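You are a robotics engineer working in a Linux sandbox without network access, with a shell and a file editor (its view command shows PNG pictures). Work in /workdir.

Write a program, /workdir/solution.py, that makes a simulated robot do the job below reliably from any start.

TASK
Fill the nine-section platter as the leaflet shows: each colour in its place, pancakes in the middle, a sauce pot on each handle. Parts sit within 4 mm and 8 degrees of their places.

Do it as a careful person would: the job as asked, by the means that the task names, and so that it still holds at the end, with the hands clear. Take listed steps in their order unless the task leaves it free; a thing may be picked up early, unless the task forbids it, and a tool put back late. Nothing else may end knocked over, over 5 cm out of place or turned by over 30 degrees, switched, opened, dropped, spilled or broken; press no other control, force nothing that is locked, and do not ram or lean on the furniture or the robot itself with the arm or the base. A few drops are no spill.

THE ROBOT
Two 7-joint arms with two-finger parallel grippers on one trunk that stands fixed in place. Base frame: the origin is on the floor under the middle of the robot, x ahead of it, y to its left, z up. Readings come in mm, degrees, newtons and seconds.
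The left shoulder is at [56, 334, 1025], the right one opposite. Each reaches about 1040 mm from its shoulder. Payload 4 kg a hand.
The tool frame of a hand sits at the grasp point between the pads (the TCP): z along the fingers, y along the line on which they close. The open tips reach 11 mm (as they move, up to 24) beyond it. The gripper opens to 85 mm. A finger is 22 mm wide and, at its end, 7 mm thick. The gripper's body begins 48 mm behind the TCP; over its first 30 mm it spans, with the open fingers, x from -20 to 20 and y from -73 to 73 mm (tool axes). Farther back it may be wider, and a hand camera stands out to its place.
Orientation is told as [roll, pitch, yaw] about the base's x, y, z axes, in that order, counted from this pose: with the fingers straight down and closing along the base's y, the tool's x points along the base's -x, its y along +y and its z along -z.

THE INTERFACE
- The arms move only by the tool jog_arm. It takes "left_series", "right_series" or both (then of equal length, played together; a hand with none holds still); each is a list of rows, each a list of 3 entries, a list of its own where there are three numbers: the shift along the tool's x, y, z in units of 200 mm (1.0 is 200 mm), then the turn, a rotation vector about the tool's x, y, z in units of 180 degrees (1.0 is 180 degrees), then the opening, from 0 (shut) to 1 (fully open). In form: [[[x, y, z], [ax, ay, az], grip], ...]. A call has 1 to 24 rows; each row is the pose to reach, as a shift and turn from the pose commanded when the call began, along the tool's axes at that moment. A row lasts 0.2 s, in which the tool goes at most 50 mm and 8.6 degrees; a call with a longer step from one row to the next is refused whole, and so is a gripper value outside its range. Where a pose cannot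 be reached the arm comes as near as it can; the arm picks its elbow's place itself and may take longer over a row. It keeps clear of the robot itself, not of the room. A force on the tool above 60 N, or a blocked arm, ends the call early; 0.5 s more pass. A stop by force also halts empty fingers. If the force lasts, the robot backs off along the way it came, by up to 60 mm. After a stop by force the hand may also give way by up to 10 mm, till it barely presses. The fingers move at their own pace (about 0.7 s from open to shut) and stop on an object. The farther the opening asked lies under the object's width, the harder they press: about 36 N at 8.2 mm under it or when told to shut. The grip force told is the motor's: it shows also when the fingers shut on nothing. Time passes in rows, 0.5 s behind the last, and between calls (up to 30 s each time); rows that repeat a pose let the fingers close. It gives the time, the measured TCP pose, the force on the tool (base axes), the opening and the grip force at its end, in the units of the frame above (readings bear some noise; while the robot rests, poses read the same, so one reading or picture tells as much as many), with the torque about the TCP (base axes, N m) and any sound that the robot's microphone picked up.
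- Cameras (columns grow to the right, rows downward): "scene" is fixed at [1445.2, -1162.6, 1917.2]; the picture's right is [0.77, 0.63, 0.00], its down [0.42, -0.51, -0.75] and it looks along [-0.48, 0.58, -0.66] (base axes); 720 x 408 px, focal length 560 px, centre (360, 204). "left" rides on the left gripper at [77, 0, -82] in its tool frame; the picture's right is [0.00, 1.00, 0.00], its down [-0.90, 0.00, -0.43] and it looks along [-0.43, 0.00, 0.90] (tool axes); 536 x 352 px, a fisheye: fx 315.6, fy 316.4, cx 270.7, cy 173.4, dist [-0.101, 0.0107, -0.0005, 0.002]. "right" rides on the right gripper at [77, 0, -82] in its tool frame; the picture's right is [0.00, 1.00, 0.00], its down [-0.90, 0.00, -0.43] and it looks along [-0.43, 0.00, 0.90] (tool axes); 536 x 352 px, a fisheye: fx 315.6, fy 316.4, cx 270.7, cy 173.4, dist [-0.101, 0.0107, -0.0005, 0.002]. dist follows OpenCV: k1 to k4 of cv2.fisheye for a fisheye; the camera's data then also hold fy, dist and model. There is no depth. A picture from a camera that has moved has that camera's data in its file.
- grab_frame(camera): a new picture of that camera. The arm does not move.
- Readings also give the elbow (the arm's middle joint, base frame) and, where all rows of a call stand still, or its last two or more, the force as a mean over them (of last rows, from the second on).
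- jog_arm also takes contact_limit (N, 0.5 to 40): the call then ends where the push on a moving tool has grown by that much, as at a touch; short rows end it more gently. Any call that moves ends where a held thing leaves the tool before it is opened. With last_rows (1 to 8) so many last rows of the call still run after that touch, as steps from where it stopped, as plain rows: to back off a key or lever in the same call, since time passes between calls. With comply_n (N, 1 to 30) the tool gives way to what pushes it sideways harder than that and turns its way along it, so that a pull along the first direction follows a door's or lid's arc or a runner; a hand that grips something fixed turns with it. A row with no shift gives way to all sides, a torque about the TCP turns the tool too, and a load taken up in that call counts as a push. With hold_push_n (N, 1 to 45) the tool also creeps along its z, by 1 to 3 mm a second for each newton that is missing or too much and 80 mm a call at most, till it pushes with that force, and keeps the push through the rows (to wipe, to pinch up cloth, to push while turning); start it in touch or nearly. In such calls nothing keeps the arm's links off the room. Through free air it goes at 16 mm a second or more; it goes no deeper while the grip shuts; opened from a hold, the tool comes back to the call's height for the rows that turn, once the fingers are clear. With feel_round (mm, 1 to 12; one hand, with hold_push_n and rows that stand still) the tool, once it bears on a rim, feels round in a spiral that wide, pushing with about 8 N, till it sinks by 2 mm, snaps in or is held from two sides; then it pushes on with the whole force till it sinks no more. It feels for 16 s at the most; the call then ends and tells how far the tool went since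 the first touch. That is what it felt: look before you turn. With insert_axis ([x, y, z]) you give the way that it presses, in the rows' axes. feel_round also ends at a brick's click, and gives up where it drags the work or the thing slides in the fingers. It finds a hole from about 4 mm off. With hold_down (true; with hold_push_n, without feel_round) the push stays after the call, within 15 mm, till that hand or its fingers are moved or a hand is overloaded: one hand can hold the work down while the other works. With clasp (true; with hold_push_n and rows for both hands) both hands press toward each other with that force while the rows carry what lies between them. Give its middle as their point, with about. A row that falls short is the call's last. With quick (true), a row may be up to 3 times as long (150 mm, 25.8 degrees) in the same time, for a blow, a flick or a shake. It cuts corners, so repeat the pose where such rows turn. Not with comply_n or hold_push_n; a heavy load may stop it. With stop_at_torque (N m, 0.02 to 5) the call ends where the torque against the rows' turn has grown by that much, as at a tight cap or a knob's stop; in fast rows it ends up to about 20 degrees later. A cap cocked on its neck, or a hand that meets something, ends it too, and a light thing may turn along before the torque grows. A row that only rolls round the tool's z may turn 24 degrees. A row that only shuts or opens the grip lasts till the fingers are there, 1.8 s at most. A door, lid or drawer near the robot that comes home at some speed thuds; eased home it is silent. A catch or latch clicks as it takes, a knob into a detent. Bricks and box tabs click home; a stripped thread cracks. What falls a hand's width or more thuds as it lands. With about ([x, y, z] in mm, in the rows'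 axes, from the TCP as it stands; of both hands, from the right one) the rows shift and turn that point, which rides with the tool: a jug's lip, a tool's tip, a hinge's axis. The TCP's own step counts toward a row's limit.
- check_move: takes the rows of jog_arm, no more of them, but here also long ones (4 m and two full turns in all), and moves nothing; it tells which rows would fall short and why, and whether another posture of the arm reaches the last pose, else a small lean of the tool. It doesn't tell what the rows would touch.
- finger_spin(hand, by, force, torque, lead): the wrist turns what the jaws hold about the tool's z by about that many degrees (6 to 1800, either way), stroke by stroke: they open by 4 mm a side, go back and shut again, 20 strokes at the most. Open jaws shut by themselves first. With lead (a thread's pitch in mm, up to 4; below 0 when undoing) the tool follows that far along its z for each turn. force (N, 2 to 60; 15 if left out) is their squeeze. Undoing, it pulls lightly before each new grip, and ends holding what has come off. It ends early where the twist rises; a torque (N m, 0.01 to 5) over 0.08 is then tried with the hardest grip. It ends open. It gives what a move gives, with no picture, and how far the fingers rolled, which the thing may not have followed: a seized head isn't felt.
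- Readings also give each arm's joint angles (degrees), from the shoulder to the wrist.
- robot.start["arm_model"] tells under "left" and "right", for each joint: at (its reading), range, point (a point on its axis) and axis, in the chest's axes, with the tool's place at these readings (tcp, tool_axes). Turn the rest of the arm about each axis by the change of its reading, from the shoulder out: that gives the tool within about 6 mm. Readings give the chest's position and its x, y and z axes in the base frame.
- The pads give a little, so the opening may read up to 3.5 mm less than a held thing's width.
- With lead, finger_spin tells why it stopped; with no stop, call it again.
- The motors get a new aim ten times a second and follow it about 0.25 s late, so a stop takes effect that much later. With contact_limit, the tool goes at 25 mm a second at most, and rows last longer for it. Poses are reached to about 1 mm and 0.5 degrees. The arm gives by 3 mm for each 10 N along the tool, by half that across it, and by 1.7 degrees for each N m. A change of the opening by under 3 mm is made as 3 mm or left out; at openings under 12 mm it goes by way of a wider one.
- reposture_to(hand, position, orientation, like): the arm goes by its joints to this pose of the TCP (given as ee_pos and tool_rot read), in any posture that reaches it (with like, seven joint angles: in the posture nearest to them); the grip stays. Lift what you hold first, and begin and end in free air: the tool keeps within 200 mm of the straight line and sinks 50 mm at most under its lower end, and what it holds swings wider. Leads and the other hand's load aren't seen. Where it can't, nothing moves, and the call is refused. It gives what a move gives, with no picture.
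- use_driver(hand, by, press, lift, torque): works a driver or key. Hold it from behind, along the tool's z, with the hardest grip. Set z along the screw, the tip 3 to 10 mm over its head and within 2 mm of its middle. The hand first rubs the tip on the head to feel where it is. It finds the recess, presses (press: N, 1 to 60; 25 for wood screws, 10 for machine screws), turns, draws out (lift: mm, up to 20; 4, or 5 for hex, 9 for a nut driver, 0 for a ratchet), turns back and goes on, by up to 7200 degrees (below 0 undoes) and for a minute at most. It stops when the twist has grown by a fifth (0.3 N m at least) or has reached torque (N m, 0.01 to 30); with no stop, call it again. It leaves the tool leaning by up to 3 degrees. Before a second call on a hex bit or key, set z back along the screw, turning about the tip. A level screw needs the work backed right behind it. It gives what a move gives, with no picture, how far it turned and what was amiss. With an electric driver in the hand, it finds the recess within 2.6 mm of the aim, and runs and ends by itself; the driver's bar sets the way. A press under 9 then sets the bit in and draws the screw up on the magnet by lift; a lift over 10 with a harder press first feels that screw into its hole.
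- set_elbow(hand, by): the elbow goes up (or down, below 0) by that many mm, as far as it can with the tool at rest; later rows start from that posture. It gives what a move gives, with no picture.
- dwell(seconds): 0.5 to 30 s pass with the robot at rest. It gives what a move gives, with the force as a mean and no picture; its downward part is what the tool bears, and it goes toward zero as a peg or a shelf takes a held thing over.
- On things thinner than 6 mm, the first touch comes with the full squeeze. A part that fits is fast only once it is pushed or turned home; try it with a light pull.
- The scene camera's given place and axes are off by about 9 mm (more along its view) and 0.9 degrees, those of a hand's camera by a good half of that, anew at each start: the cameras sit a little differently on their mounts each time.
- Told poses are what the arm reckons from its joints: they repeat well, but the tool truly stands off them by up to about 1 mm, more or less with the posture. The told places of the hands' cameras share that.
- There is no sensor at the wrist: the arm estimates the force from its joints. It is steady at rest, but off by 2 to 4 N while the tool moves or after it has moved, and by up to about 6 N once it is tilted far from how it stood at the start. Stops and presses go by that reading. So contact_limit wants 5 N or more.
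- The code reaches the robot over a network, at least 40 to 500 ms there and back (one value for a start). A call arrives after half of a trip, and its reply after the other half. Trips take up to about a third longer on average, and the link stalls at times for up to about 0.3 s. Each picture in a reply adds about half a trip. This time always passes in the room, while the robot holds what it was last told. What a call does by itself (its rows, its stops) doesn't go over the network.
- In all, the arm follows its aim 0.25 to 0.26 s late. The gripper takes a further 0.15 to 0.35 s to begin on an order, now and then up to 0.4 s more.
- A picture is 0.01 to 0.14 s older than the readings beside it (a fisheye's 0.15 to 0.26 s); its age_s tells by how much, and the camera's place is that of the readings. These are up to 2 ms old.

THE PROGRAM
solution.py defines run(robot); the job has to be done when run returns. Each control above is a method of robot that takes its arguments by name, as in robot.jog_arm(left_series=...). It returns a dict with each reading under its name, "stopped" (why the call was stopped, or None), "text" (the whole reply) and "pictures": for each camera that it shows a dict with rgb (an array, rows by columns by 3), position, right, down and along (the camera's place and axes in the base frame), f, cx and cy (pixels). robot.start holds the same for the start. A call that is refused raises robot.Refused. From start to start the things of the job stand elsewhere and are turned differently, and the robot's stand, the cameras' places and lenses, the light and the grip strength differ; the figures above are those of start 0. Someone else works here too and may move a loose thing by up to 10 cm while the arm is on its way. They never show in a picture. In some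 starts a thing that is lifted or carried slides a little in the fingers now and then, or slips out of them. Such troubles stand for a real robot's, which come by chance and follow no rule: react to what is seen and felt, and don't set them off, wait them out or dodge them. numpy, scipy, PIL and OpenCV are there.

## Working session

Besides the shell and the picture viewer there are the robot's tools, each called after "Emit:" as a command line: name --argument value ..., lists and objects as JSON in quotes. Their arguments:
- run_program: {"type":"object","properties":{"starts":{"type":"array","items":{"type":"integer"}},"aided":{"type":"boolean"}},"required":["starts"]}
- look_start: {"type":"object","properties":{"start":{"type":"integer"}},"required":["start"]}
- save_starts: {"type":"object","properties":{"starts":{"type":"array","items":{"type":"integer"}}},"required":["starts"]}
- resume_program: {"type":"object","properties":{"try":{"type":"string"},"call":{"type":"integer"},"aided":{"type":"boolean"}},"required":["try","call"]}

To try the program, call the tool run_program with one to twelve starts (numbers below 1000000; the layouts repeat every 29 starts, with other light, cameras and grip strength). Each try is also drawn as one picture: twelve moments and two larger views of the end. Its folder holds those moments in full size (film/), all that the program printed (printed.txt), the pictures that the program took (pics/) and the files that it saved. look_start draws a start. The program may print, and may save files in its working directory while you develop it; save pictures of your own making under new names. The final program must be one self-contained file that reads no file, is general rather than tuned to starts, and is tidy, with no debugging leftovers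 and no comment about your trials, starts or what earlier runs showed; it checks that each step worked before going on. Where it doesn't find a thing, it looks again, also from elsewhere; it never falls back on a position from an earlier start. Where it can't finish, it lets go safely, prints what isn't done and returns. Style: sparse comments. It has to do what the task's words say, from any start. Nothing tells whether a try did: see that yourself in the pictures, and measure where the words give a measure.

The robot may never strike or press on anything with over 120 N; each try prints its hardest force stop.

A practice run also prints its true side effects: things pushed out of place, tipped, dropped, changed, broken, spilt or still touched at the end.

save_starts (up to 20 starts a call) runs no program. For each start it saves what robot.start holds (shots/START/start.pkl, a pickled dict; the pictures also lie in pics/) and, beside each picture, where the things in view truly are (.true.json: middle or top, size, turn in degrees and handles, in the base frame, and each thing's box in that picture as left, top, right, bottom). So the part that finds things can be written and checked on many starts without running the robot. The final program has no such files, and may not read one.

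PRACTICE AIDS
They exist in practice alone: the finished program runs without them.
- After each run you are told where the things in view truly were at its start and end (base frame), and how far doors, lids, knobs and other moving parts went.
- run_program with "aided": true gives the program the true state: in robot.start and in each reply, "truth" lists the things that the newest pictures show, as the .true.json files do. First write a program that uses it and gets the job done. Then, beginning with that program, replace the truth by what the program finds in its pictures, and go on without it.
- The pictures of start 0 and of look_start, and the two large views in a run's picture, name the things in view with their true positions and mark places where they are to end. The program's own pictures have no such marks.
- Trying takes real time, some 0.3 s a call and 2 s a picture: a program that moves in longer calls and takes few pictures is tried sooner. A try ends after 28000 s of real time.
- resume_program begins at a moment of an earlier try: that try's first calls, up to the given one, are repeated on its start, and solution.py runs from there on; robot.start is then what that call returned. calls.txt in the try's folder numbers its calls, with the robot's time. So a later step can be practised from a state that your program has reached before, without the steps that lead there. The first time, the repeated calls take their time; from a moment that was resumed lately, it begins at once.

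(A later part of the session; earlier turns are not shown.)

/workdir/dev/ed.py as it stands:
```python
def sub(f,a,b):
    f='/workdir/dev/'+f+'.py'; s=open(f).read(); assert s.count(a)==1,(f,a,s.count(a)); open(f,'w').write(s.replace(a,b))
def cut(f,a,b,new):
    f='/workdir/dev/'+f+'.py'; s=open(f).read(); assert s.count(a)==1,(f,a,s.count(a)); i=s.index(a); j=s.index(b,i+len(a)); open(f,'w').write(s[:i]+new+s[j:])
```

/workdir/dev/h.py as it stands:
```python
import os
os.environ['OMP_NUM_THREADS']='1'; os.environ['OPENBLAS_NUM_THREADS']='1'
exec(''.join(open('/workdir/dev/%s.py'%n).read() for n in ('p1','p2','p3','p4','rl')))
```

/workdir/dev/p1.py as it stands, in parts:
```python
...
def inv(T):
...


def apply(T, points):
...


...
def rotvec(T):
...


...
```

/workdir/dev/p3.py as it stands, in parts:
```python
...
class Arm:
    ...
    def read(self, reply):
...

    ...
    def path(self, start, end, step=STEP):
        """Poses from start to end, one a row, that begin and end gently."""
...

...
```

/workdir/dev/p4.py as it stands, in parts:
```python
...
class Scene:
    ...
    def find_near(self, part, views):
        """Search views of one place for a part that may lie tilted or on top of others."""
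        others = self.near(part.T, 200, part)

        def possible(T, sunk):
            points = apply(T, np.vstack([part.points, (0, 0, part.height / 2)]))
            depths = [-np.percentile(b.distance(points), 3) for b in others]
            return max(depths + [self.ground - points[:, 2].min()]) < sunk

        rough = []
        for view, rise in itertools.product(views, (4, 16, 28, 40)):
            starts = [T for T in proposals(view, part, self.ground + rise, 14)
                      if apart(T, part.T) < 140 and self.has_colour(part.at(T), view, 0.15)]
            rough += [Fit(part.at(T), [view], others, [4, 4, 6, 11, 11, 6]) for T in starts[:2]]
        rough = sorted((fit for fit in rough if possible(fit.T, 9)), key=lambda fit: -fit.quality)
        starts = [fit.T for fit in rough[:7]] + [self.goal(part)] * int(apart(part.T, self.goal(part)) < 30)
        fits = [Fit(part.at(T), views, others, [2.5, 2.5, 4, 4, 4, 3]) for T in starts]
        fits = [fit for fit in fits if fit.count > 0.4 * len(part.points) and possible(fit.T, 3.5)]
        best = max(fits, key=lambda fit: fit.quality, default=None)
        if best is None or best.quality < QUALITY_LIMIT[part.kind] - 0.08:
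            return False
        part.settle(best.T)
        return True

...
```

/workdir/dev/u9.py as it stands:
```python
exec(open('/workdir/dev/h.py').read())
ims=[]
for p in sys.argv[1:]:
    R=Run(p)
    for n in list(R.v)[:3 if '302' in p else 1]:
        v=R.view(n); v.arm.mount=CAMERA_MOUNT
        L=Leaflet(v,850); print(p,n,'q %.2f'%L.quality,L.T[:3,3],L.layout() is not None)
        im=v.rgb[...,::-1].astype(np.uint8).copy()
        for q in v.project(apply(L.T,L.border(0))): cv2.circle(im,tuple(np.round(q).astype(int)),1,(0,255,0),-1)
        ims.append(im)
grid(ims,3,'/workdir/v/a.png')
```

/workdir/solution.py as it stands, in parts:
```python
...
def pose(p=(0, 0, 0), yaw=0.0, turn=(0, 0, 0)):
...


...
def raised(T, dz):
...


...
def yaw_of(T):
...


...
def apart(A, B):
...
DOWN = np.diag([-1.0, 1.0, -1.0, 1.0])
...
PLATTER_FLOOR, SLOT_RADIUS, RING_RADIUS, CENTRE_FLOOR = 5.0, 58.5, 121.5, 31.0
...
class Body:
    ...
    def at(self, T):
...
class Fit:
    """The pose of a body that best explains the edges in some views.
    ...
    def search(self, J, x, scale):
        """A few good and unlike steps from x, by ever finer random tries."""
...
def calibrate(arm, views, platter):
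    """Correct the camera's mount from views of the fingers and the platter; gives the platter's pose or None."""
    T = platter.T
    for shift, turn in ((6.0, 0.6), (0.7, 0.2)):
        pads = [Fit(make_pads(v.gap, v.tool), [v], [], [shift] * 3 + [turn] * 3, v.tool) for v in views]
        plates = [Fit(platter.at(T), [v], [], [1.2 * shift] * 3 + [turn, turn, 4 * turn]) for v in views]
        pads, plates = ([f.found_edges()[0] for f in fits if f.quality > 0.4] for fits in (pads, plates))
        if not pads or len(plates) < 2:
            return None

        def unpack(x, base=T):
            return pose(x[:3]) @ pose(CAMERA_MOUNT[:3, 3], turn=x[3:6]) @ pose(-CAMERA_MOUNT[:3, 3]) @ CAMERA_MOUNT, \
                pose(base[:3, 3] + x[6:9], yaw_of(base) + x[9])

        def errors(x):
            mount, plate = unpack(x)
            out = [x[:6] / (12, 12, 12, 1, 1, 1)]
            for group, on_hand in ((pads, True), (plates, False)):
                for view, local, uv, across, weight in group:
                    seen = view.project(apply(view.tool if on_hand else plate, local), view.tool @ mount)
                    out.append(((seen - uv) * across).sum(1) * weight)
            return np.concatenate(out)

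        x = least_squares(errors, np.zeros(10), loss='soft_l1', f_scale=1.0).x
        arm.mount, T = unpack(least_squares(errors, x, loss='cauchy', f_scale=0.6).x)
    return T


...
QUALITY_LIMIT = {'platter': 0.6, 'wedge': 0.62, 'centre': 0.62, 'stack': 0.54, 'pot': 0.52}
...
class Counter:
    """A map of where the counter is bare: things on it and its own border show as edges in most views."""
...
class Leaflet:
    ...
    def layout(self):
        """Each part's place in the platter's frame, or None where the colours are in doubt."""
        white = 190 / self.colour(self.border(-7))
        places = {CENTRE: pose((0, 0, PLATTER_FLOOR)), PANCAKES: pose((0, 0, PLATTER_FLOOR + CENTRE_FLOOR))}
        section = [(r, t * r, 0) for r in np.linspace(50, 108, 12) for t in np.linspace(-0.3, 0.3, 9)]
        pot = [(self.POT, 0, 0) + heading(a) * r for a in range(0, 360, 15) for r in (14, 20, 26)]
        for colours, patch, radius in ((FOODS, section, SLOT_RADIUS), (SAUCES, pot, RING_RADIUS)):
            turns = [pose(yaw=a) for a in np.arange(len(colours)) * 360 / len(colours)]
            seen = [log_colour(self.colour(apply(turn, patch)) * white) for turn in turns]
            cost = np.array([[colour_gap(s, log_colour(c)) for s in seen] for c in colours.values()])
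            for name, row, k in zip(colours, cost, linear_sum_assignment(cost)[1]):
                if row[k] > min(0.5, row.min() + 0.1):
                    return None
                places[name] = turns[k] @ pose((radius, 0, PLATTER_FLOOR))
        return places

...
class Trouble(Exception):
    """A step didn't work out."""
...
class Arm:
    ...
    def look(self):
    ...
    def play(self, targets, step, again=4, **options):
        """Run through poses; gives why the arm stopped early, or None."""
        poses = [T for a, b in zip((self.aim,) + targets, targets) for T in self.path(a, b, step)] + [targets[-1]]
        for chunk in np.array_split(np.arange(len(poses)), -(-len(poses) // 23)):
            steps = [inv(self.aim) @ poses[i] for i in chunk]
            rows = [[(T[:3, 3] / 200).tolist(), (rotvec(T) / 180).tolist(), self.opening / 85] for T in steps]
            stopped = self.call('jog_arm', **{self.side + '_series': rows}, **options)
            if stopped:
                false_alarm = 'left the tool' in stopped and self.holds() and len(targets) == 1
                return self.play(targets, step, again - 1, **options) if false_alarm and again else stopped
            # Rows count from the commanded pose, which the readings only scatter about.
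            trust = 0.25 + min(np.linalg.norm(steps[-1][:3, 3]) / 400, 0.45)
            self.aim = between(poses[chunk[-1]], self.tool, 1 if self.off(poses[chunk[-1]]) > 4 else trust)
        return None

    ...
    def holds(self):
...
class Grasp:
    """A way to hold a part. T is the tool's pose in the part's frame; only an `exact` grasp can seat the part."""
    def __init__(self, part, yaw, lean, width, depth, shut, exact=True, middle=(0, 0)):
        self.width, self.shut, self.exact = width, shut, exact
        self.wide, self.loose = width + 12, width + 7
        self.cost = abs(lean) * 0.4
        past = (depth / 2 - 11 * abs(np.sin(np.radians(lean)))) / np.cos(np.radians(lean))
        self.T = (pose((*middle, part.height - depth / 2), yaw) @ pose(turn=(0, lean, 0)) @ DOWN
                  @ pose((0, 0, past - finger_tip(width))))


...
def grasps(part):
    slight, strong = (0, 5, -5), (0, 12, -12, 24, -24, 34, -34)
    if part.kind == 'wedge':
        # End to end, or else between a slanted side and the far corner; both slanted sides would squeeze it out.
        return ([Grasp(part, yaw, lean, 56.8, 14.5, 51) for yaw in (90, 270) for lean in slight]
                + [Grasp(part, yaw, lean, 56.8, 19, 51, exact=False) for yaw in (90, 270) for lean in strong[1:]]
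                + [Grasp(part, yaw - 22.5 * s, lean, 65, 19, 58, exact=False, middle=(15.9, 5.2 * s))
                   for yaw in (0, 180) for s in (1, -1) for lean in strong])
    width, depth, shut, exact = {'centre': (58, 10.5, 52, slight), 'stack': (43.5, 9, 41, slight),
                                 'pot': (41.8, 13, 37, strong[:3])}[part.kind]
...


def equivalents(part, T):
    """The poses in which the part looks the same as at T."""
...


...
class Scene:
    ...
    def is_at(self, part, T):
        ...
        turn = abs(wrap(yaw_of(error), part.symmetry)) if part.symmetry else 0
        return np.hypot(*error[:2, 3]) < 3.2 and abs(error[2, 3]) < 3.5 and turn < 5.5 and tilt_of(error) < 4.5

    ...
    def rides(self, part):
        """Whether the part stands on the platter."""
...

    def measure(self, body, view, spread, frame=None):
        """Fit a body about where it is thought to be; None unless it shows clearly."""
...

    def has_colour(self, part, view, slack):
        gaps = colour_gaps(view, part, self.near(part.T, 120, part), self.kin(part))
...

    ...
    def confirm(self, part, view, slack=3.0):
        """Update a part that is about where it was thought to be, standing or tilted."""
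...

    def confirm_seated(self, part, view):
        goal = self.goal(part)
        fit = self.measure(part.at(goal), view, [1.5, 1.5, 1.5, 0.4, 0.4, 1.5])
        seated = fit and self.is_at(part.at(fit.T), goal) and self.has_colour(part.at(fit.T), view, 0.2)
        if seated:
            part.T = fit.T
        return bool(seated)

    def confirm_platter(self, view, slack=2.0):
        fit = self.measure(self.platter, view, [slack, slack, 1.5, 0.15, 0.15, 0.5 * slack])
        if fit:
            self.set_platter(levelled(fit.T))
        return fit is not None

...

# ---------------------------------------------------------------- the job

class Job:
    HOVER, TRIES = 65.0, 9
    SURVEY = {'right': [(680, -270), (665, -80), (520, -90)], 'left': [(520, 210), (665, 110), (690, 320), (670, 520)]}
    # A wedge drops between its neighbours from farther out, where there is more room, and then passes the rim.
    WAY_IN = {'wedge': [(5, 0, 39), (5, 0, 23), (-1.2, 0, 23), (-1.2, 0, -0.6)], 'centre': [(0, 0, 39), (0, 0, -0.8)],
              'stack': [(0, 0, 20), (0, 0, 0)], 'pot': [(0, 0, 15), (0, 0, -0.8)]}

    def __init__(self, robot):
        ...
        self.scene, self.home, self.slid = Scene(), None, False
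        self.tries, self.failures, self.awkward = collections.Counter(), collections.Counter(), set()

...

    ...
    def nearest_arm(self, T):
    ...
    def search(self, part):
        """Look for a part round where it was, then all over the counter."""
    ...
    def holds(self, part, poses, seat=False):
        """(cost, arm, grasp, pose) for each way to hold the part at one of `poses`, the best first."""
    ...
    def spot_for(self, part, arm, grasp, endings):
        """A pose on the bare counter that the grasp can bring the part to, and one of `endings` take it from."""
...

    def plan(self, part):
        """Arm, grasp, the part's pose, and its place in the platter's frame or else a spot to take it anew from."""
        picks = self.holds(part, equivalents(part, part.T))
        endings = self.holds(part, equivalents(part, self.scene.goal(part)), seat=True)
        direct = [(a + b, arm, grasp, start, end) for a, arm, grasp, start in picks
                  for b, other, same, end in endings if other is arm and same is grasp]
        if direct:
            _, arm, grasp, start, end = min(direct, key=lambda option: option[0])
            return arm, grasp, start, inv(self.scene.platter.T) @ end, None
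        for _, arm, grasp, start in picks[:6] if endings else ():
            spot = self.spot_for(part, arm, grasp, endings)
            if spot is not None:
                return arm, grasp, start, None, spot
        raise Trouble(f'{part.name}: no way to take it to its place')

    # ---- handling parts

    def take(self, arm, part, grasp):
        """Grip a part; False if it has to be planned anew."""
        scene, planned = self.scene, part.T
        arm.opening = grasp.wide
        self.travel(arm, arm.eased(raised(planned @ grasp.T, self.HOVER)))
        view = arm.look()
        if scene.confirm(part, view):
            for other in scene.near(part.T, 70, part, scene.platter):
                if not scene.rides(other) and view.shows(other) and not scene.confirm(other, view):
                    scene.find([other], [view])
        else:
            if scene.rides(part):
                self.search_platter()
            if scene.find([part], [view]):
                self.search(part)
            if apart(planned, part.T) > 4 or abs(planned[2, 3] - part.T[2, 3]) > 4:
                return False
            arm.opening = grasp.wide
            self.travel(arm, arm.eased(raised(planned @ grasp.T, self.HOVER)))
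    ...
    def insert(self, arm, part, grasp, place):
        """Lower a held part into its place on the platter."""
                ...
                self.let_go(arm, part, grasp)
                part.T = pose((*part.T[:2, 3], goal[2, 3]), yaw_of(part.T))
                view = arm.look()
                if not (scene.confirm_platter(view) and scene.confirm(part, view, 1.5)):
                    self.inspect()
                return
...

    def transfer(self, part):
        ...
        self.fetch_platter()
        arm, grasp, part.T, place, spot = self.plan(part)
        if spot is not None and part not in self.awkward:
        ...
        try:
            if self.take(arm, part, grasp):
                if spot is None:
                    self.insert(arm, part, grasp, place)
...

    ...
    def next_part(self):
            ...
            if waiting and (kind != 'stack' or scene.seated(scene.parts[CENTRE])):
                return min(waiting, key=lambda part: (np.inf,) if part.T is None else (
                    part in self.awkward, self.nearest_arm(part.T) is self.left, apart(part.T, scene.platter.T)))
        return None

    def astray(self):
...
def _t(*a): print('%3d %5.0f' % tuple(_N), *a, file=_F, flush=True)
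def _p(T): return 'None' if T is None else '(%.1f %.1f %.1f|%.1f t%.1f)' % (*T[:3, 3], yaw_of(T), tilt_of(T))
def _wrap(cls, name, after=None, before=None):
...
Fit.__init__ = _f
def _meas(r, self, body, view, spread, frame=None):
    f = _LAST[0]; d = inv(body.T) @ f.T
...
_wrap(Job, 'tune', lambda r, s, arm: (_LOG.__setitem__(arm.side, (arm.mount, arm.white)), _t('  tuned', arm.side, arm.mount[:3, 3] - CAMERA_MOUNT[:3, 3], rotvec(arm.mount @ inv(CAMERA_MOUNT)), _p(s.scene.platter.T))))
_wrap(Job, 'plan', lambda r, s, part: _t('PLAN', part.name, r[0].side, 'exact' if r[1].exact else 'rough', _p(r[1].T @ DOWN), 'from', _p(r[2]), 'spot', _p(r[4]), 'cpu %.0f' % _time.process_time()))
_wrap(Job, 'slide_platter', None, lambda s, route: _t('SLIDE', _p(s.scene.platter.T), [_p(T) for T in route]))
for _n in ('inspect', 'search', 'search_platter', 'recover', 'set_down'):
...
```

```bash
cd /workdir; cat > dev/u11.py <<'E'
exec(open('/workdir/dev/h.py').read())
np.set_printoptions(precision=1)
for d in sorted(glob.glob('/workdir/runs/01[015]_*'))+glob.glob('/workdir/runs/008*'):
    p=os.path.basename(d); R=Run(p); seen={}
    for f in R.fits:
        if f['held'] and f['frame'] is not None:
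            if f['n'] not in seen or f['q']>seen[f['n']]['q']+0.06: seen[f['n']]=f
    out=[]
    for n,f in seen.items():
        e=inv(f['T0'])@f['T']; dd=f['frame'][:3,:3].T@(apply(f['T'],(0,0,25))-apply(f['T0'],(0,0,25))); r=np.linalg.norm(rotvec(e))
        if np.linalg.norm(dd)>2.2 or r>3 or not f['ok']: out.append('%d %s %s r%.0f q%.2f'%(n,f['name'][:7],dd,r,f['q']))
    lost=[' '.join(l.split()[:1]+l.split()[3:5]) for l in open(d+'/trace.txt') if 'left the' in l and ' 0.0 F' in l or 'left the' in l and ' 0.1 F' in l]
    print(p[9:],len(seen),out,'LOST',lost)
E
python3 dev/u11.py
```

```text
145 13 ['54 beef [ 0.2 -0.1  4.9] r1 q0.90', '100 cucumbe [0.2 0.6 6.4] r1 q0.87', '163 egg whi [ 0.1 -0.4  3.5] r0 q0.86', '186 eight-s [-2.3 -0.1  7.4] r4 q0.77'] LOST []
34 12 ['117 cucumbe [-0.1  0.8  6. ] r0 q0.94', '198 red pep [-0.1 -0.7  6.3] r1 q0.93'] LOST ['145 jog 15', '228 jog 15']
42 13 ['163 red pep [0.2 0.  6. ] r1 q0.83'] LOST []
106 13 ['205 pancake [-0.6  0.1  2.6] r1 q0.59', '223 pancake [1.3 0.1 0.4] r3 q0.65'] LOST []
141 13 ['217 pancake [0.7 0.1 5.9] r10 q0.62'] LOST []
30 12 ['212 pancake [-0.  -0.1  1.3] r3 q0.60'] LOST []
45 13 ['173 egg whi [-0.1  0.3  0.2] r0 q0.90'] LOST []
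60 12 ['162 carrot [ 0.1 -0.1  6.3] r1 q0.84', '199 eight-s [-0.   0.3  4.8] r1 q0.80'] LOST []
65 13 [] LOST []
82 13 [] LOST []
90 12 ['143 red pep [ 0.1 -0.4  2.2] r0 q0.84', '178 egg whi [ 0.1 -0.6  4.4] r0 q0.86', '206 eight-s [ 1.3 -0.2  5.1] r1 q0.77'] LOST ['128 jog 15']
120 12 ['270 mustard [ 6.8 -0.   5. ] r14 q0.31'] LOST ['71 jog (681.4', '268 jog 15']
151 11 [] LOST []
182 11 ['87 egg yol [0.1 0.5 4.7] r0 q0.93'] LOST []
212 12 ['256 soy [ 1.6 -0.1 -2.5] r0 q0.90'] LOST []
242 12 ['251 soy [ 1.5  0.2 -2.4] r0 q0.91'] LOST []
272 12 ['82 red cab [-0.1 -0.1  5.6] r0 q0.91', '143 red pep [ 0.2 -0.3  3.1] r0 q0.92', '283 mustard [ 1.8 -0.2 -2.3] r2 q0.77'] LOST []
302 0 [] LOST []
333 12 [] LOST []
363 12 ['204 eight-s [-0.3  0.4  4.7] r1 q0.85'] LOST ['232 jog 15']
394 12 ['102 red pep [ 0.3 -0.1  5.2] r0 q0.83', '119 carrot [ 0.4 -0.3  5.6] r1 q0.94', '152 beef [ 0.3 -0.4  3.3] r1 q0.92'] LOST ['217 jog (567.4']
424 13 ['161 egg whi [0.6 0.  0.5] r0 q0.31', '253 red pep [-0.3  1.1  4. ] r0 q0.88', '278 eight-s [0.5 0.3 5.7] r2 q0.66'] LOST ['158 jog 15']
455 11 [] LOST []
116 42 ['95 egg yol [ 0.1 -0.2  5. ] r2 q0.60', '320 egg whi [-0.2  0.7  1.4] r0 q0.60', '335 egg whi [1.9 0.1 1.7] r0 q0.49', '343 egg whi [-0.2  0.3  1.1] r0 q0.60', '384 egg whi [-0.1 -0.5  3.6] r1 q0.66', '415 eight-s [-0.4 -0.4  0.3] r0 q0.50'] LOST ['183 jog 15']
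```

```bash
cd /workdir; cp -r dev dev_bak_015; cat > /tmp/e1.py <<'E'
import sys; sys.path.insert(0,'/workdir/dev')
from ed import *
# leaflet
cut('p2',"            for name, row, k in zip(colours, cost","        return places",
'''            order = linear_sum_assignment(cost)[1]
            own, swapped = np.diag(cost[:, order]), cost[:, order] + cost[:, order].T
            loss = (swapped - own - own[:, None])[~np.eye(len(own), dtype=bool)]
            if own.mean() > 0.45 or loss.min() < 0.05:
                return None
            places.update({name: turns[k] @ pose((radius, 0, PLATTER_FLOOR)) for name, k in zip(colours, order)})
''')
# slips
cut('p3',"            if stopped:\n                false_alarm","            # Rows count",
'''            if stopped and 'left the tool' in stopped:
                if not self.holds():
                    raise Trouble(f'what the {self.side} hand held slipped out')
                if again and len(targets) == 1:
                    return self.play(targets, step, again - 1, **options)
            if stopped:
                return stopped
''')
# deeper grips
sub('p3',"        self.cost = abs(lean) * 0.4\n","        self.cost = abs(lean) * 0.4 + max(0, 13 - depth)\n")
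cut('p3',"    width, depth, shut, exact = {","def equivalents",
'''    width, depths, shut, exact = {'centre': (58, (13, 10), 52, slight), 'stack': (43.5, (14, 9), 41, slight),
                                  'pot': (41.8, (13,), 37, strong[:3])}[part.kind]
    return ([Grasp(part, 0, lean, width, depth, shut) for lean in exact for depth in depths]
            + [Grasp(part, 0, lean, width, 16, shut, exact=False) for lean in strong])


''')
# seated
sub('p4',"abs(error[2, 3]) < 3.5 and","-6 < error[2, 3] < 4 and")
cut('p4',"    def measure(self, body, view","    def has_colour",
'''    def measure(self, body, view, spread, frame=None, leniency=0.0):
        """Fit a body about where it is thought to be; None unless it shows clearly."""
        fit = Fit(body, [view], self.near(body.T, body.radius + 120, body), spread, frame)
        clear = fit.quality > QUALITY_LIMIT[body.kind] - leniency and fit.count >= min(40, 0.25 * len(body.points))
        return fit if clear else None

''')
cut('p4',"    def confirm_seated","    def confirm_platter",
'''    def confirm_seated(self, part, view):
        """Whether the part shows in its place. There its rim blurs into those of its neighbours."""
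        goal, slack = self.goal(part), 2.2 if part.kind == 'stack' else 1.5
        leniency = 0.15 if self.seated(part) and part.kind in ('wedge', 'centre') else 0
        fit = self.measure(part.at(goal), view, [slack, slack, 1.2, 0.4, 0.4, 1.5], leniency=leniency)
        seated = (fit is not None and self.is_at(part.at(fit.T), goal)
                  and (part.kind == 'centre' or self.has_colour(part.at(fit.T), view, 0.2)))
        if seated:
            part.T = fit.T
        return seated

''')
sub('p4',"""              'stack': [(0, 0, 20), (0, 0, 0)], 'pot': [(0, 0, 15), (0, 0, -0.8)]}
""","""              'stack': [(0, 0, 16), (0, 0, -0.8)], 'pot': [(0, 0, 15), (0, 0, -0.8)]}
    # These stand out too little for a deep grip, so they are let go just short of the floor.
    SHORT = {'centre': 2.0, 'stack': 4.0}
""")
sub('p4',"'centre': [(0, 0, 39), (0, 0, -0.8)]","'centre': [(0, 0, 37), (0, 0, -0.8)]")
sub('p4',"self.tries, self.failures, self.awkward = collections.Counter(), collections.Counter(), set()","self.tries, self.failures, self.put_off = (collections.Counter() for _ in range(3))")
sub('p4',"# ---------------------------------------------------------------- the job\n\n",
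'''# ---------------------------------------------------------------- the job

# A part is taken at `start` and brought to its `place` in the platter's frame, or else to a `spot` on the counter.
Plan = collections.namedtuple('Plan', 'arm part grasp start place spot')


''')
cut('p4',"    def plan(self, part):","    # ---- handling parts",
'''    def plan(self, part):
        """A way to bring the part to its place, or to a spot from where it can be taken there; else None."""
        goal = raised(self.scene.goal(part), self.SHORT.get(part.kind, 0))
        picks = self.holds(part, equivalents(part, part.T))
        endings = self.holds(part, equivalents(part, goal), seat=True)
        direct = [(a + b, arm, grasp, start, end) for a, arm, grasp, start in picks
                  for b, other, same, end in endings if other is arm and same is grasp]
        if direct:
            _, arm, grasp, start, end = min(direct, key=lambda option: option[0])
            return Plan(arm, part, grasp, start, inv(self.scene.platter.T) @ end, None)
        return self.plan_aside(part, picks, endings) if endings else None

    def plan_aside(self, part, picks, endings):
        for _, arm, grasp, start in picks[:6]:
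            spot = self.spot_for(part, arm, grasp, endings)
            if spot is not None:
                return Plan(arm, part, grasp, start, None, spot)
        return None

    def plan_room(self, part):
        """A way to set aside a neighbour that keeps the hand from the part or from its place."""
        scene = self.scene
        near = dict.fromkeys(b for T in (part.T, scene.goal(part)) for b in scene.near(T, 55, part, scene.platter))
        for other in sorted(near, key=lambda b: (scene.seated(b), apart(b.T, part.T))):
            T, other.T = other.T, None
            helps = self.plan(part)
            other.T = T
            plan = helps and self.plan_aside(other, self.holds(other, equivalents(other, T)), [])
            if plan:
                self.put_off[other] = self.put_off[part] + 1
                return plan
        self.tries[part.name] += 1
        raise Trouble(f'{part.name}: no way to take it to its place')

''')
sub('p4',"""                part.T = pose((*part.T[:2, 3], goal[2, 3]), yaw_of(part.T))
                view = arm.look()
                if not (scene.confirm_platter(view) and scene.confirm(part, view, 1.5)):
""","""                part.T = pose((*goal[:2, 3], scene.goal(part)[2, 3]), yaw_of(goal))
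                view = arm.look()
                if not (scene.confirm_platter(view) and scene.confirm_seated(part, view)):
""")
cut('p4',"        arm, grasp, part.T, place, spot = self.plan(part)","        try:\n            if self.take",
'''        plan = self.plan(part)
        if plan is None or plan.place is None:
            self.put_off[part] += 1
            if self.put_off[part] <= (1 if plan else 2):
                return
        if plan is None:
            self.search(part)
            plan = self.plan(part) or self.plan_room(part)
        arm, part, grasp, part.T, place, spot = plan
''')
cut('p4',"                return min(waiting, key=lambda part: (np.inf,)","        return None",
'''                return min(waiting, key=lambda part: (np.inf,) if part.T is None else (
                    self.put_off[part], not scene.rides(part), self.nearest_arm(part.T) is self.left,
                    apart(part.T, scene.platter.T)))
''')
sub('p4',"HOVER, TRIES = 65.0, 9","HOVER, TRIES = 65.0, 11")
sub('dbg',"def _meas(r, self, body, view, spread, frame=None):","def _meas(r, self, body, view, spread, frame=None, leniency=0):")
cut('dbg',"_wrap(Job, 'plan',","_wrap(Job, 'slide_platter'","""for _n in ('plan', 'plan_room'):
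    _wrap(Job, _n, lambda r, s, part, _n=_n: _t('PLAN', part.name, 'NONE') if r is None else _t(_n.upper(), r.part.name, r.arm.side, 'exact' if r.grasp.exact else 'rough', _p(r.grasp.T @ DOWN), 'c%.0f' % r.grasp.cost, 'from', _p(r.start), 'spot', _p(r.spot), 'cpu %.0f' % _time.process_time()))
""")
E
python3 /tmp/e1.py; cat dev/mk.sh; dev/mk.sh; python3 -m pyflakes solution.py; python3 dev/u9.py 015_start302 015_start394 011_start30
```

```text
#!/bin/sh
cd /workdir; cat dev/p1.py dev/p2.py dev/p3.py dev/p4.py > solution.py
[ "$1" = final ] || cat dev/dbg.py >> solution.py
python3 -m py_compile solution.py && (python3 -m pyflakes solution.py 2>/dev/null; wc -l solution.py)
1725 solution.py
015_start302 4 q 0.97 [ 637.22 -773.53  967.22] True
015_start302 6 q 0.55 [ 645.29 -772.5   963.79] True
015_start302 8 q 1.00 [ 635.54 -774.66  969.21] True
015_start394 4 q 1.00 [ 610.21 -671.65  964.6 ] True
011_start30 4 q 0.98 [ 657.97 -733.94  973.76] True
python3.13: No module named pyflakes
```

```bash
cd /workdir; cat > /tmp/e2.py <<'E'
import sys; sys.path.insert(0,'/workdir/dev')
from ed import *
sub('p4',"        best = max(fits, key=lambda fit: fit.quality, default=None)\n","        best = max(fits, key=lambda fit: fit.quality + 0.08 * self.seated(part.at(fit.T)), default=None)\n")
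E
python3 /tmp/e2.py; dev/mk.sh
```

```text
1725 solution.py
```

Emit:
run_program --starts '[302,394,485,515,545,577,607,637]'

```text
start 302: the program ran to its end; ended at 581 s after 272 calls; force stops 0; side effects: none; picture: runs/016_start302/film.png
truly, at the start (base frame, mm): lacquer platter middle [664.0, -40.0, 861.0], turned 8.0 degrees; cucumber dish middle [717.0, -368.0, 871.0], turned 87.0 degrees; egg yolk dish middle [632.0, -360.0, 871.0], turned -94.0 degrees; beef dish middle [640.0, -266.0, 871.0], turned -95.0 degrees; egg white dish middle [719.0, 400.0, 871.0], turned 92.0 degrees; red pepper dish middle [709.0, -463.0, 871.0], turned -92.0 degrees; mushroom dish middle [623.0, -455.0, 871.0], turned -99.0 degrees; carrot dish middle [634.0, 396.0, 871.0], turned 95.0 degrees; red cabbage dish middle [726.0, -273.0, 871.0], turned -95.0 degrees; eight-sided dish middle [737.0, 206.0, 877.0], turned -87.0 degrees; pancake stack middle [732.0, 322.0, 867.0], turned -87.0 degrees; mustard pot middle [657.0, 253.0, 868.0], turned -83.0 degrees; soy sauce pot middle [633.0, 313.0, 868.0], turned -87.0 degrees
truly, at the end (base frame, mm): lacquer platter middle [664.0, -40.0, 861.0], turned 9.0 degrees; cucumber dish middle [655.0, 18.0, 872.0], turned 9.0 degrees; egg yolk dish middle [617.0, -5.0, 872.0], turned 54.0 degrees; beef dish middle [605.0, -50.0, 872.0], turned 99.0 degrees; egg white dish middle [630.0, -89.0, 872.0], turned 143.0 degrees; red pepper dish middle [673.0, -99.0, 872.0], turned -171.0 degrees; mushroom dish middle [711.0, -75.0, 872.0], turned -126.0 degrees; carrot dish middle [723.0, -32.0, 872.0], turned -81.0 degrees; red cabbage dish middle [699.0, 7.0, 872.0], turned -36.0 degrees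; eight-sided dish middle [664.0, -40.0, 878.0], turned -81.0 degrees; pancake stack middle [664.0, -40.0, 898.0], turned -123.0 degrees; mustard pot middle [544.0, -58.0, 869.0], turned -75.0 degrees; soy sauce pot middle [784.0, -22.0, 869.0], turned -93.0 degrees; small green tray middle [675.0, -364.0, 856.0], turned -95.0 degrees; small cream tray middle [681.0, 303.0, 856.0], turned -87.0 degrees; leaflet middle [667.0, -774.0, 983.0], turned -92.0 degrees
truly, parts that move: kitchen scale tare button slides from 0 (shut) to 2 (open) mm: -0 at the start, -0 to -0 on the way, -0 at the end; camping stove knob turns from 0 (shut) to 150 (open) degrees: 0 at the start, 0 to 0 on the way, 0 at the end; canister lever turns from 0 (shut) to 45 (open) degrees: 0 at the start, 0 to 0 on the way, 0 at the end; middle island drawer slides from 0 (shut) to 359 (open) mm: 0 at the start, 0 to 0 on the way, 0 at the end; left island drawer slides from 0 (shut) to 359 (open) mm: 0 at the start, 0 to 0 on the way, 0 at the end; rice cooker cook button slides from 0 (shut) to 3 (open) mm: -0 at the start, -0 to -0 on the way, -0 at the end; rice cooker cancel button slides from 0 (shut) to 3 (open) mm: -0 at the start, -0 to -0 on the way, -0 at the end
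The platter is filled.

start 394: the program ran to its end; ended at 553 s after 286 calls; force stops 0; side effects: none; picture: runs/016_start394/film.png
truly, at the start (base frame, mm): lacquer platter middle [607.0, 65.0, 861.0], turned 165.0 degrees; cucumber dish middle [715.0, -276.0, 871.0], turned 89.0 degrees; egg yolk dish middle [621.0, -271.0, 871.0], turned -101.0 degrees; beef dish middle [634.0, -177.0, 871.0], turned -92.0 degrees; egg white dish middle [734.0, 496.0, 871.0], turned 88.0 degrees; red pepper dish middle [710.0, -371.0, 871.0], turned -89.0 degrees; mushroom dish middle [625.0, -367.0, 871.0], turned -96.0 degrees; carrot dish middle [648.0, 498.0, 871.0], turned 91.0 degrees; red cabbage dish middle [728.0, -165.0, 871.0], turned 158.0 degrees; eight-sided dish middle [738.0, 301.0, 877.0], turned -91.0 degrees; pancake stack middle [728.0, 389.0, 867.0], turned 35.0 degrees; mustard pot middle [662.0, 318.0, 868.0], turned -8.0 degrees; soy sauce pot middle [638.0, 403.0, 868.0], turned 6.0 degrees; small green tray middle [672.0, -274.0, 856.0], turned -93.0 degrees; middle island drawer middle [564.0, -150.0, 713.0], slid to 0.0 (shut 0.0, open 359.0)
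truly, at the end (base frame, mm): lacquer platter middle [608.0, 64.0, 861.0], turned 165.0 degrees; cucumber dish middle [592.0, 7.0, 872.0], turned 165.0 degrees; egg yolk dish middle [637.0, 13.0, 872.0], turned -150.0 degrees; beef dish middle [665.0, 48.0, 872.0], turned -105.0 degrees; egg white dish middle [659.0, 94.0, 872.0], turned -60.0 degrees; red pepper dish middle [624.0, 121.0, 872.0], turned -15.0 degrees; mushroom dish middle [579.0, 115.0, 872.0], turned 30.0 degrees; carrot dish middle [551.0, 80.0, 872.0], turned 75.0 degrees; red cabbage dish middle [557.0, 35.0, 872.0], turned 120.0 degrees; eight-sided dish middle [607.0, 64.0, 878.0], turned -16.0 degrees; pancake stack middle [607.0, 63.0, 898.0], turned 3.0 degrees; mustard pot middle [724.0, 32.0, 869.0], turned -24.0 degrees; soy sauce pot middle [491.0, 96.0, 869.0], turned -24.0 degrees; leaflet middle [638.0, -676.0, 983.0], turned -92.0 degrees; small cream tray middle [689.0, 402.0, 856.0], turned -91.0 degrees; small green tray middle [672.0, -273.0, 856.0], turned -93.0 degrees
truly, parts that move: middle island drawer slides from 0 (shut) to 359 (open) mm: 0 at the start, 0 to 0 on the way, 0 at the end; right island drawer slides from 0 (shut) to 359 (open) mm: 0 at the start, 0 to 0 on the way, 0 at the end; kitchen scale tare button slides from 0 (shut) to 2 (open) mm: -0 at the start, -0 to -0 on the way, -0 at the end; camping stove knob turns from 0 (shut) to 150 (open) degrees: 0 at the start, 0 to 0 on the way, 0 at the end; canister lever turns from 0 (shut) to 45 (open) degrees: 0 at the start, 0 to 0 on the way, 0 at the end; left island drawer slides from 0 (shut) to 359 (open) mm: 0 at the start, 0 to 0 on the way, 0 at the end; rice cooker cook button slides from 0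 (shut) to 3 (open) mm: -0 at the start, -0 to -0 on the way, -0 at the end; rice cooker cancel button slides from 0 (shut) to 3 (open) mm: -0 at the start, -0 to -0 on the way, -0 at the end
red pepper: not between the fingers
The platter is filled.

start 485: the program ran to its end; ended at 540 s after 254 calls; force stops 0; side effects: none; picture: runs/016_start485/film.png
truly, at the start (base frame, mm): lacquer platter middle [651.0, 61.0, 861.0], turned -168.0 degrees; cucumber dish middle [714.0, -310.0, 871.0], turned 97.0 degrees; egg yolk dish middle [628.0, -317.0, 871.0], turned -84.0 degrees; beef dish middle [621.0, -222.0, 871.0], turned -85.0 degrees; egg white dish middle [734.0, 444.0, 871.0], turned 88.0 degrees; red pepper dish middle [722.0, -405.0, 871.0], turned -82.0 degrees; mushroom dish middle [636.0, -412.0, 871.0], turned -89.0 degrees; carrot dish middle [648.0, 447.0, 871.0], turned 91.0 degrees; red cabbage dish middle [706.0, -216.0, 871.0], turned -85.0 degrees; eight-sided dish middle [735.0, 249.0, 877.0], turned -92.0 degrees; pancake stack middle [740.0, 365.0, 867.0], turned -92.0 degrees; mustard pot middle [691.0, 311.0, 868.0], turned -92.0 degrees; soy sauce pot middle [640.0, 364.0, 868.0], turned -92.0 degrees
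truly, at the end (base frame, mm): lacquer platter middle [651.0, 61.0, 861.0], turned -168.0 degrees; cucumber dish middle [638.0, 119.0, 872.0], turned 12.0 degrees; egg yolk dish middle [601.0, 93.0, 872.0], turned 57.0 degrees; beef dish middle [593.0, 48.0, 872.0], turned 103.0 degrees; egg white dish middle [619.0, 11.0, 872.0], turned 148.0 degrees; red pepper dish middle [664.0, 4.0, 872.0], turned -167.0 degrees; mushroom dish middle [701.0, 30.0, 872.0], turned -123.0 degrees; carrot dish middle [708.0, 75.0, 872.0], turned -78.0 degrees; red cabbage dish middle [683.0, 111.0, 872.0], turned -33.0 degrees; eight-sided dish middle [651.0, 61.0, 878.0], turned -122.0 degrees; pancake stack middle [650.0, 61.0, 898.0], turned -154.0 degrees; mustard pot middle [532.0, 35.0, 869.0], turned -95.0 degrees; soy sauce pot middle [769.0, 88.0, 869.0], turned -94.0 degrees; leaflet middle [685.0, -727.0, 983.0], turned -90.0 degrees; small cream tray middle [688.0, 351.0, 856.0], turned -92.0 degrees; small green tray middle [671.0, -314.0, 856.0], turned -85.0 degrees
truly, parts that move: right island drawer slides from 0 (shut) to 359 (open) mm: 0 at the start, 0 to 0 on the way, 0 at the end; kitchen scale tare button slides from 0 (shut) to 2 (open) mm: -0 at the start, -0 to -0 on the way, -0 at the end; camping stove knob turns from 0 (shut) to 150 (open) degrees: 0 at the start, 0 to 0 on the way, 0 at the end; canister lever turns from 0 (shut) to 45 (open) degrees: 0 at the start, 0 to 0 on the way, 0 at the end; middle island drawer slides from 0 (shut) to 359 (open) mm: 0 at the start, 0 to 0 on the way, 0 at the end; left island drawer slides from 0 (shut) to 359 (open) mm: 0 at the start, 0 to 0 on the way, 0 at the end; rice cooker cook button slides from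 0 (shut) to 3 (open) mm: -0 at the start, -0 to -0 on the way, -0 at the end; rice cooker cancel button slides from 0 (shut) to 3 (open) mm: -0 at the start, -0 to -0 on the way, -0 at the end
The platter is filled.

start 515: the program ran to its end; ended at 527 s after 274 calls; force stops 0; side effects: none; picture: runs/016_start515/film.png
truly, at the start (base frame, mm): lacquer platter middle [630.0, 36.0, 861.0], turned 14.0 degrees; cucumber dish middle [739.0, -315.0, 871.0], turned 92.0 degrees; egg yolk dish middle [653.0, -315.0, 871.0], turned -89.0 degrees; beef dish middle [653.0, -220.0, 871.0], turned -90.0 degrees; egg white dish middle [700.0, 498.0, 871.0], turned 93.0 degrees; red pepper dish middle [739.0, -410.0, 871.0], turned -87.0 degrees; mushroom dish middle [653.0, -410.0, 871.0], turned -94.0 degrees; carrot dish middle [614.0, 492.0, 871.0], turned 96.0 degrees; red cabbage dish middle [739.0, -220.0, 871.0], turned -90.0 degrees; eight-sided dish middle [707.0, 300.0, 877.0], turned 92.0 degrees; pancake stack middle [714.0, 419.0, 867.0], turned -86.0 degrees; mustard pot middle [670.0, 360.0, 868.0], turned -86.0 degrees; soy sauce pot middle [613.0, 361.0, 868.0], turned -90.0 degrees; small cream tray middle [663.0, 400.0, 856.0], turned -86.0 degrees
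truly, at the end (base frame, mm): lacquer platter middle [631.0, 36.0, 861.0], turned 14.0 degrees; cucumber dish middle [617.0, 93.0, 872.0], turned 14.0 degrees; egg yolk dish middle [580.0, 66.0, 872.0], turned 59.0 degrees; beef dish middle [573.0, 22.0, 872.0], turned 104.0 degrees; egg white dish middle [600.0, -15.0, 872.0], turned 149.0 degrees; red pepper dish middle [646.0, -21.0, 872.0], turned -166.0 degrees; mushroom dish middle [682.0, 5.0, 872.0], turned -121.0 degrees; carrot dish middle [687.0, 50.0, 872.0], turned -76.0 degrees; red cabbage dish middle [661.0, 86.0, 872.0], turned -31.0 degrees; eight-sided dish middle [631.0, 35.0, 878.0], turned 105.0 degrees; pancake stack middle [630.0, 36.0, 898.0], turned -103.0 degrees; mustard pot middle [513.0, 6.0, 869.0], turned -87.0 degrees; soy sauce pot middle [748.0, 65.0, 869.0], turned -91.0 degrees; small cream tray middle [663.0, 400.0, 856.0], turned -86.0 degrees; leaflet middle [696.0, -682.0, 983.0], turned -90.0 degrees; small green tray middle [696.0, -315.0, 856.0], turned -90.0 degrees
truly, parts that move: right island drawer slides from 0 (shut) to 359 (open) mm: 0 at the start, 0 to 0 on the way, 0 at the end; camping stove knob turns from 0 (shut) to 150 (open) degrees: 0 at the start, 0 to 0 on the way, 0 at the end; canister lever turns from 0 (shut) to 45 (open) degrees: 0 at the start, 0 to 0 on the way, 0 at the end; kitchen scale tare button slides from 0 (shut) to 2 (open) mm: -0 at the start, -0 to -0 on the way, -0 at the end; middle island drawer slides from 0 (shut) to 359 (open) mm: 0 at the start, 0 to 0 on the way, 0 at the end; left island drawer slides from 0 (shut) to 359 (open) mm: 0 at the start, 0 to 0 on the way, 0 at the end; rice cooker cook button slides from 0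 (shut) to 3 (open) mm: -0 at the start, -0 to -0 on the way, -0 at the end; rice cooker cancel button slides from 0 (shut) to 3 (open) mm: -0 at the start, -0 to -0 on the way, -0 at the end
what the left hand held slipped out
The platter is filled.

start 545: the program ran to its end; ended at 560 s after 297 calls; force stops 0; side effects: none; picture: runs/016_start545/film.png
truly, at the start (base frame, mm): lacquer platter middle [644.0, 24.0, 861.0], turned 174.0 degrees; cucumber dish middle [702.0, -349.0, 871.0], turned 93.0 degrees; egg yolk dish middle [616.0, -351.0, 871.0], turned -88.0 degrees; beef dish middle [614.0, -256.0, 871.0], turned -88.0 degrees; egg white dish middle [698.0, 438.0, 871.0], turned 99.0 degrees; red pepper dish middle [704.0, -444.0, 871.0], turned -85.0 degrees; mushroom dish middle [618.0, -446.0, 871.0], turned -92.0 degrees; carrot dish middle [622.0, 414.0, 871.0], turned 91.0 degrees; red cabbage dish middle [700.0, -254.0, 871.0], turned -88.0 degrees; eight-sided dish middle [739.0, 247.0, 877.0], turned -80.0 degrees; pancake stack middle [720.0, 361.0, 867.0], turned -80.0 degrees; mustard pot middle [634.0, 240.0, 868.0], turned -64.0 degrees; soy sauce pot middle [615.0, 317.0, 868.0], turned -24.0 degrees; small green tray middle [659.0, -350.0, 856.0], turned -89.0 degrees; small cream tray middle [672.0, 337.0, 856.0], turned -80.0 degrees; middle island drawer middle [564.0, -200.0, 713.0], slid to 0.0 (shut 0.0, open 359.0)
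truly, at the end (base frame, mm): lacquer platter middle [645.0, 25.0, 861.0], turned 174.0 degrees; cucumber dish middle [639.0, -34.0, 872.0], turned 174.0 degrees; egg yolk dish middle [683.0, -21.0, 872.0], turned -141.0 degrees; beef dish middle [704.0, 19.0, 872.0], turned -96.0 degrees; egg white dish middle [690.0, 62.0, 872.0], turned -51.0 degrees; red pepper dish middle [651.0, 84.0, 872.0], turned -6.0 degrees; mushroom dish middle [608.0, 71.0, 872.0], turned 39.0 degrees; carrot dish middle [586.0, 32.0, 872.0], turned 84.0 degrees; red cabbage dish middle [599.0, -13.0, 872.0], turned 129.0 degrees; eight-sided dish middle [645.0, 25.0, 878.0], turned -141.0 degrees; pancake stack middle [645.0, 26.0, 898.0], turned -129.0 degrees; mustard pot middle [765.0, 12.0, 869.0], turned -55.0 degrees; soy sauce pot middle [524.0, 37.0, 869.0], turned -45.0 degrees; small green tray middle [659.0, -350.0, 856.0], turned -89.0 degrees; leaflet middle [673.0, -730.0, 983.0], turned -89.0 degrees; small cream tray middle [672.0, 337.0, 856.0], turned -80.0 degrees
truly, parts that move: middle island drawer slides from 0 (shut) to 359 (open) mm: 0 at the start, 0 to 0 on the way, 0 at the end; right island drawer slides from 0 (shut) to 359 (open) mm: 0 at the start, 0 to 0 on the way, 0 at the end; kitchen scale tare button slides from 0 (shut) to 2 (open) mm: -0 at the start, -0 to -0 on the way, -0 at the end; camping stove knob turns from 0 (shut) to 150 (open) degrees: 0 at the start, 0 to 0 on the way, 0 at the end; canister lever turns from 0 (shut) to 45 (open) degrees: 0 at the start, 0 to 0 on the way, 0 at the end; left island drawer slides from 0 (shut) to 359 (open) mm: 0 at the start, 0 to 0 on the way, 0 at the end; rice cooker cook button slides from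 0 (shut) to 3 (open) mm: -0 at the start, -0 to -0 on the way, -0 at the end; rice cooker cancel button slides from 0 (shut) to 3 (open) mm: -0 at the start, -0 to -0 on the way, -0 at the end
cucumber: not between the fingers
pancakes: the grip missed
The platter is filled.

start 577: the program ran to its end; ended at 620 s after 275 calls; force stops 0; side effects: none; picture: runs/016_start577/film.png
truly, at the start (base frame, mm): lacquer platter middle [666.0, -57.0, 861.0], turned 74.0 degrees; cucumber dish middle [720.0, -408.0, 871.0], turned 90.0 degrees; egg yolk dish middle [634.0, -405.0, 871.0], turned -91.0 degrees; beef dish middle [637.0, -310.0, 871.0], turned -91.0 degrees; egg white dish middle [739.0, 400.0, 871.0], turned 89.0 degrees; red pepper dish middle [717.0, -503.0, 871.0], turned -88.0 degrees; mushroom dish middle [631.0, -500.0, 871.0], turned -95.0 degrees; carrot dish middle [653.0, 400.0, 871.0], turned 93.0 degrees; red cabbage dish middle [723.0, -313.0, 871.0], turned -91.0 degrees; eight-sided dish middle [672.0, 198.0, 877.0], turned 174.0 degrees; pancake stack middle [759.0, 284.0, 867.0], turned -1.0 degrees; mustard pot middle [701.0, 265.0, 868.0], turned -90.0 degrees; soy sauce pot middle [648.0, 317.0, 868.0], turned -90.0 degrees; small green tray middle [677.0, -406.0, 856.0], turned -92.0 degrees
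truly, at the end (base frame, mm): lacquer platter middle [666.0, -57.0, 861.0], turned 74.0 degrees; cucumber dish middle [722.0, -73.0, 872.0], turned -106.0 degrees; egg yolk dish middle [717.0, -28.0, 872.0], turned -61.0 degrees; egg white dish middle [637.0, -4.0, 872.0], turned 29.0 degrees; red pepper dish middle [609.0, -40.0, 872.0], turned 74.0 degrees; mushroom dish middle [613.0, -85.0, 872.0], turned 119.0 degrees; carrot dish middle [648.0, -113.0, 872.0], turned 164.0 degrees; red cabbage dish middle [694.0, -108.0, 872.0], turned -151.0 degrees; eight-sided dish middle [666.0, -57.0, 878.0], turned -151.0 degrees; pancake stack middle [667.0, -56.0, 898.0], turned -33.0 degrees; soy sauce pot middle [632.0, -172.0, 869.0], turned 179.0 degrees; small green tray middle [677.0, -406.0, 856.0], turned -92.0 degrees; small cream tray middle [696.0, 305.0, 856.0], turned -90.0 degrees
truly, parts that move: kitchen scale tare button slides from 0 (shut) to 2 (open) mm: -0 at the start, -0 to -0 on the way, -0 at the end; camping stove knob turns from 0 (shut) to 150 (open) degrees: 0 at the start, 0 to 0 on the way, 0 at the end; canister lever turns from 0 (shut) to 45 (open) degrees: 0 at the start, 0 to 0 on the way, 0 at the end; rice cooker cook button slides from 0 (shut) to 3 (open) mm: -0 at the start, -0 to -0 on the way, -0 at the end; rice cooker cancel button slides from 0 (shut) to 3 (open) mm: -0 at the start, -0 to -0 on the way, -0 at the end; right island drawer slides from 0 (shut) to 359 (open) mm: 0 at the start, 0 to 0 on the way, 0 at the end
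egg yolk: not between the fingers
The platter is filled.

start 607: the program ran to its end; ended at 547 s after 271 calls; force stops 0; side effects: none; picture: runs/016_start607/film.png
truly, at the start (base frame, mm): lacquer platter middle [636.0, 23.0, 861.0], turned 98.0 degrees; cucumber dish middle [696.0, -303.0, 871.0], turned 91.0 degrees; egg yolk dish middle [609.0, -302.0, 871.0], turned -90.0 degrees; beef dish middle [611.0, -207.0, 871.0], turned -91.0 degrees; egg white dish middle [706.0, 464.0, 871.0], turned 89.0 degrees; red pepper dish middle [694.0, -398.0, 871.0], turned -88.0 degrees; mushroom dish middle [608.0, -397.0, 871.0], turned -95.0 degrees; carrot dish middle [620.0, 465.0, 871.0], turned 92.0 degrees; red cabbage dish middle [697.0, -208.0, 871.0], turned -91.0 degrees; eight-sided dish middle [711.0, 269.0, 877.0], turned -91.0 degrees; pancake stack middle [632.0, 262.0, 867.0], turned -126.0 degrees; mustard pot middle [720.0, 344.0, 868.0], turned -179.0 degrees; soy sauce pot middle [602.0, 365.0, 868.0], turned 122.0 degrees; leaflet middle [684.0, -680.0, 983.0], turned -89.0 degrees
truly, at the end (base frame, mm): lacquer platter middle [636.0, 24.0, 861.0], turned 97.0 degrees; cucumber dish middle [577.0, 17.0, 872.0], turned 97.0 degrees; egg yolk dish middle [599.0, -23.0, 872.0], turned 142.0 degrees; beef dish middle [642.0, -35.0, 872.0], turned -173.0 degrees; egg white dish middle [682.0, -12.0, 872.0], turned -128.0 degrees; red pepper dish middle [694.0, 31.0, 872.0], turned -83.0 degrees; mushroom dish middle [672.0, 71.0, 872.0], turned -38.0 degrees; carrot dish middle [628.0, 83.0, 872.0], turned 7.0 degrees; red cabbage dish middle [589.0, 61.0, 872.0], turned 52.0 degrees; eight-sided dish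 middle [635.0, 24.0, 878.0], turned -128.0 degrees; pancake stack middle [634.0, 24.0, 898.0], turned -177.0 degrees; mustard pot middle [650.0, -96.0, 869.0], turned 83.0 degrees; soy sauce pot middle [620.0, 145.0, 869.0], turned 54.0 degrees; leaflet middle [684.0, -680.0, 983.0], turned -89.0 degrees; small cream tray middle [661.0, 369.0, 856.0], turned -91.0 degrees; small green tray middle [653.0, -302.0, 856.0], turned -91.0 degrees
truly, parts that move: right island drawer slides from 0 (shut) to 359 (open) mm: 0 at the start, 0 to 0 on the way, 0 at the end; kitchen scale tare button slides from 0 (shut) to 2 (open) mm: -0 at the start, -0 to -0 on the way, -0 at the end; camping stove knob turns from 0 (shut) to 150 (open) degrees: 0 at the start, 0 to 0 on the way, 0 at the end; canister lever turns from 0 (shut) to 45 (open) degrees: 0 at the start, 0 to 0 on the way, 0 at the end; middle island drawer slides from 0 (shut) to 359 (open) mm: 0 at the start, 0 to 0 on the way, 0 at the end; left island drawer slides from 0 (shut) to 359 (open) mm: 0 at the start, 0 to 0 on the way, 0 at the end; rice cooker cook button slides from 0 (shut) to 3 (open) mm: -0 at the start, -0 to -0 on the way, -0 at the end; rice cooker cancel button slides from 0 (shut) to 3 (open) mm: -0 at the start, -0 to -0 on the way, -0 at the end
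The platter is filled.

start 637: the program ran to its end; ended at 533 s after 262 calls; force stops 0; side effects: none; picture: runs/016_start637/film.png
truly, at the start (base frame, mm): lacquer platter middle [654.0, 29.0, 861.0], turned -114.0 degrees; cucumber dish middle [739.0, -315.0, 871.0], turned 92.0 degrees; egg yolk dish middle [653.0, -315.0, 871.0], turned -89.0 degrees; beef dish middle [653.0, -220.0, 871.0], turned -90.0 degrees; egg white dish middle [714.0, 489.0, 871.0], turned 95.0 degrees; red pepper dish middle [739.0, -410.0, 871.0], turned -87.0 degrees; mushroom dish middle [653.0, -410.0, 871.0], turned -94.0 degrees; carrot dish middle [628.0, 481.0, 871.0], turned 98.0 degrees; red cabbage dish middle [739.0, -220.0, 871.0], turned -90.0 degrees; eight-sided dish middle [739.0, 295.0, 877.0], turned -85.0 degrees; pancake stack middle [730.0, 411.0, 867.0], turned -85.0 degrees; mustard pot middle [653.0, 299.0, 868.0], turned -8.0 degrees; soy sauce pot middle [628.0, 378.0, 868.0], turned -88.0 degrees; small cream tray middle [679.0, 390.0, 856.0], turned -85.0 degrees
truly, at the end (base frame, mm): lacquer platter middle [654.0, 29.0, 861.0], turned -114.0 degrees; cucumber dish middle [707.0, 6.0, 872.0], turned -114.0 degrees; egg yolk dish middle [709.0, 50.0, 872.0], turned -69.0 degrees; beef dish middle [677.0, 83.0, 872.0], turned -24.0 degrees; egg white dish middle [632.0, 84.0, 872.0], turned 22.0 degrees; red pepper dish middle [599.0, 53.0, 872.0], turned 66.0 degrees; mushroom dish middle [598.0, 8.0, 872.0], turned 111.0 degrees; carrot dish middle [629.0, -25.0, 872.0], turned 156.0 degrees; red cabbage dish middle [675.0, -26.0, 872.0], turned -159.0 degrees; eight-sided dish middle [653.0, 29.0, 878.0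], turned -24.0 degrees; pancake stack middle [654.0, 29.0, 898.0], turned -93.0 degrees; mustard pot middle [702.0, 140.0, 869.0], turned 43.0 degrees; soy sauce pot middle [606.0, -81.0, 869.0], turned 173.0 degrees; leaflet middle [696.0, -682.0, 983.0], turned -90.0 degrees; small cream tray middle [679.0, 390.0, 856.0], turned -85.0 degrees; small green tray middle [696.0, -315.0, 856.0], turned -90.0 degrees
truly, parts that move: right island drawer slides from 0 (shut) to 359 (open) mm: 0 at the start, 0 to 0 on the way, 0 at the end; camping stove knob turns from 0 (shut) to 150 (open) degrees: 0 at the start, 0 to 0 on the way, 0 at the end; canister lever turns from 0 (shut) to 45 (open) degrees: 0 at the start, 0 to 0 on the way, 0 at the end; kitchen scale tare button slides from 0 (shut) to 2 (open) mm: -0 at the start, -0 to -0 on the way, -0 at the end; rice cooker cook button slides from 0 (shut) to 3 (open) mm: -0 at the start, -0 to -0 on the way, -0 at the end; rice cooker cancel button slides from 0 (shut) to 3 (open) mm: -0 at the start, -0 to -0 on the way, -0 at the end
The platter is filled.
```

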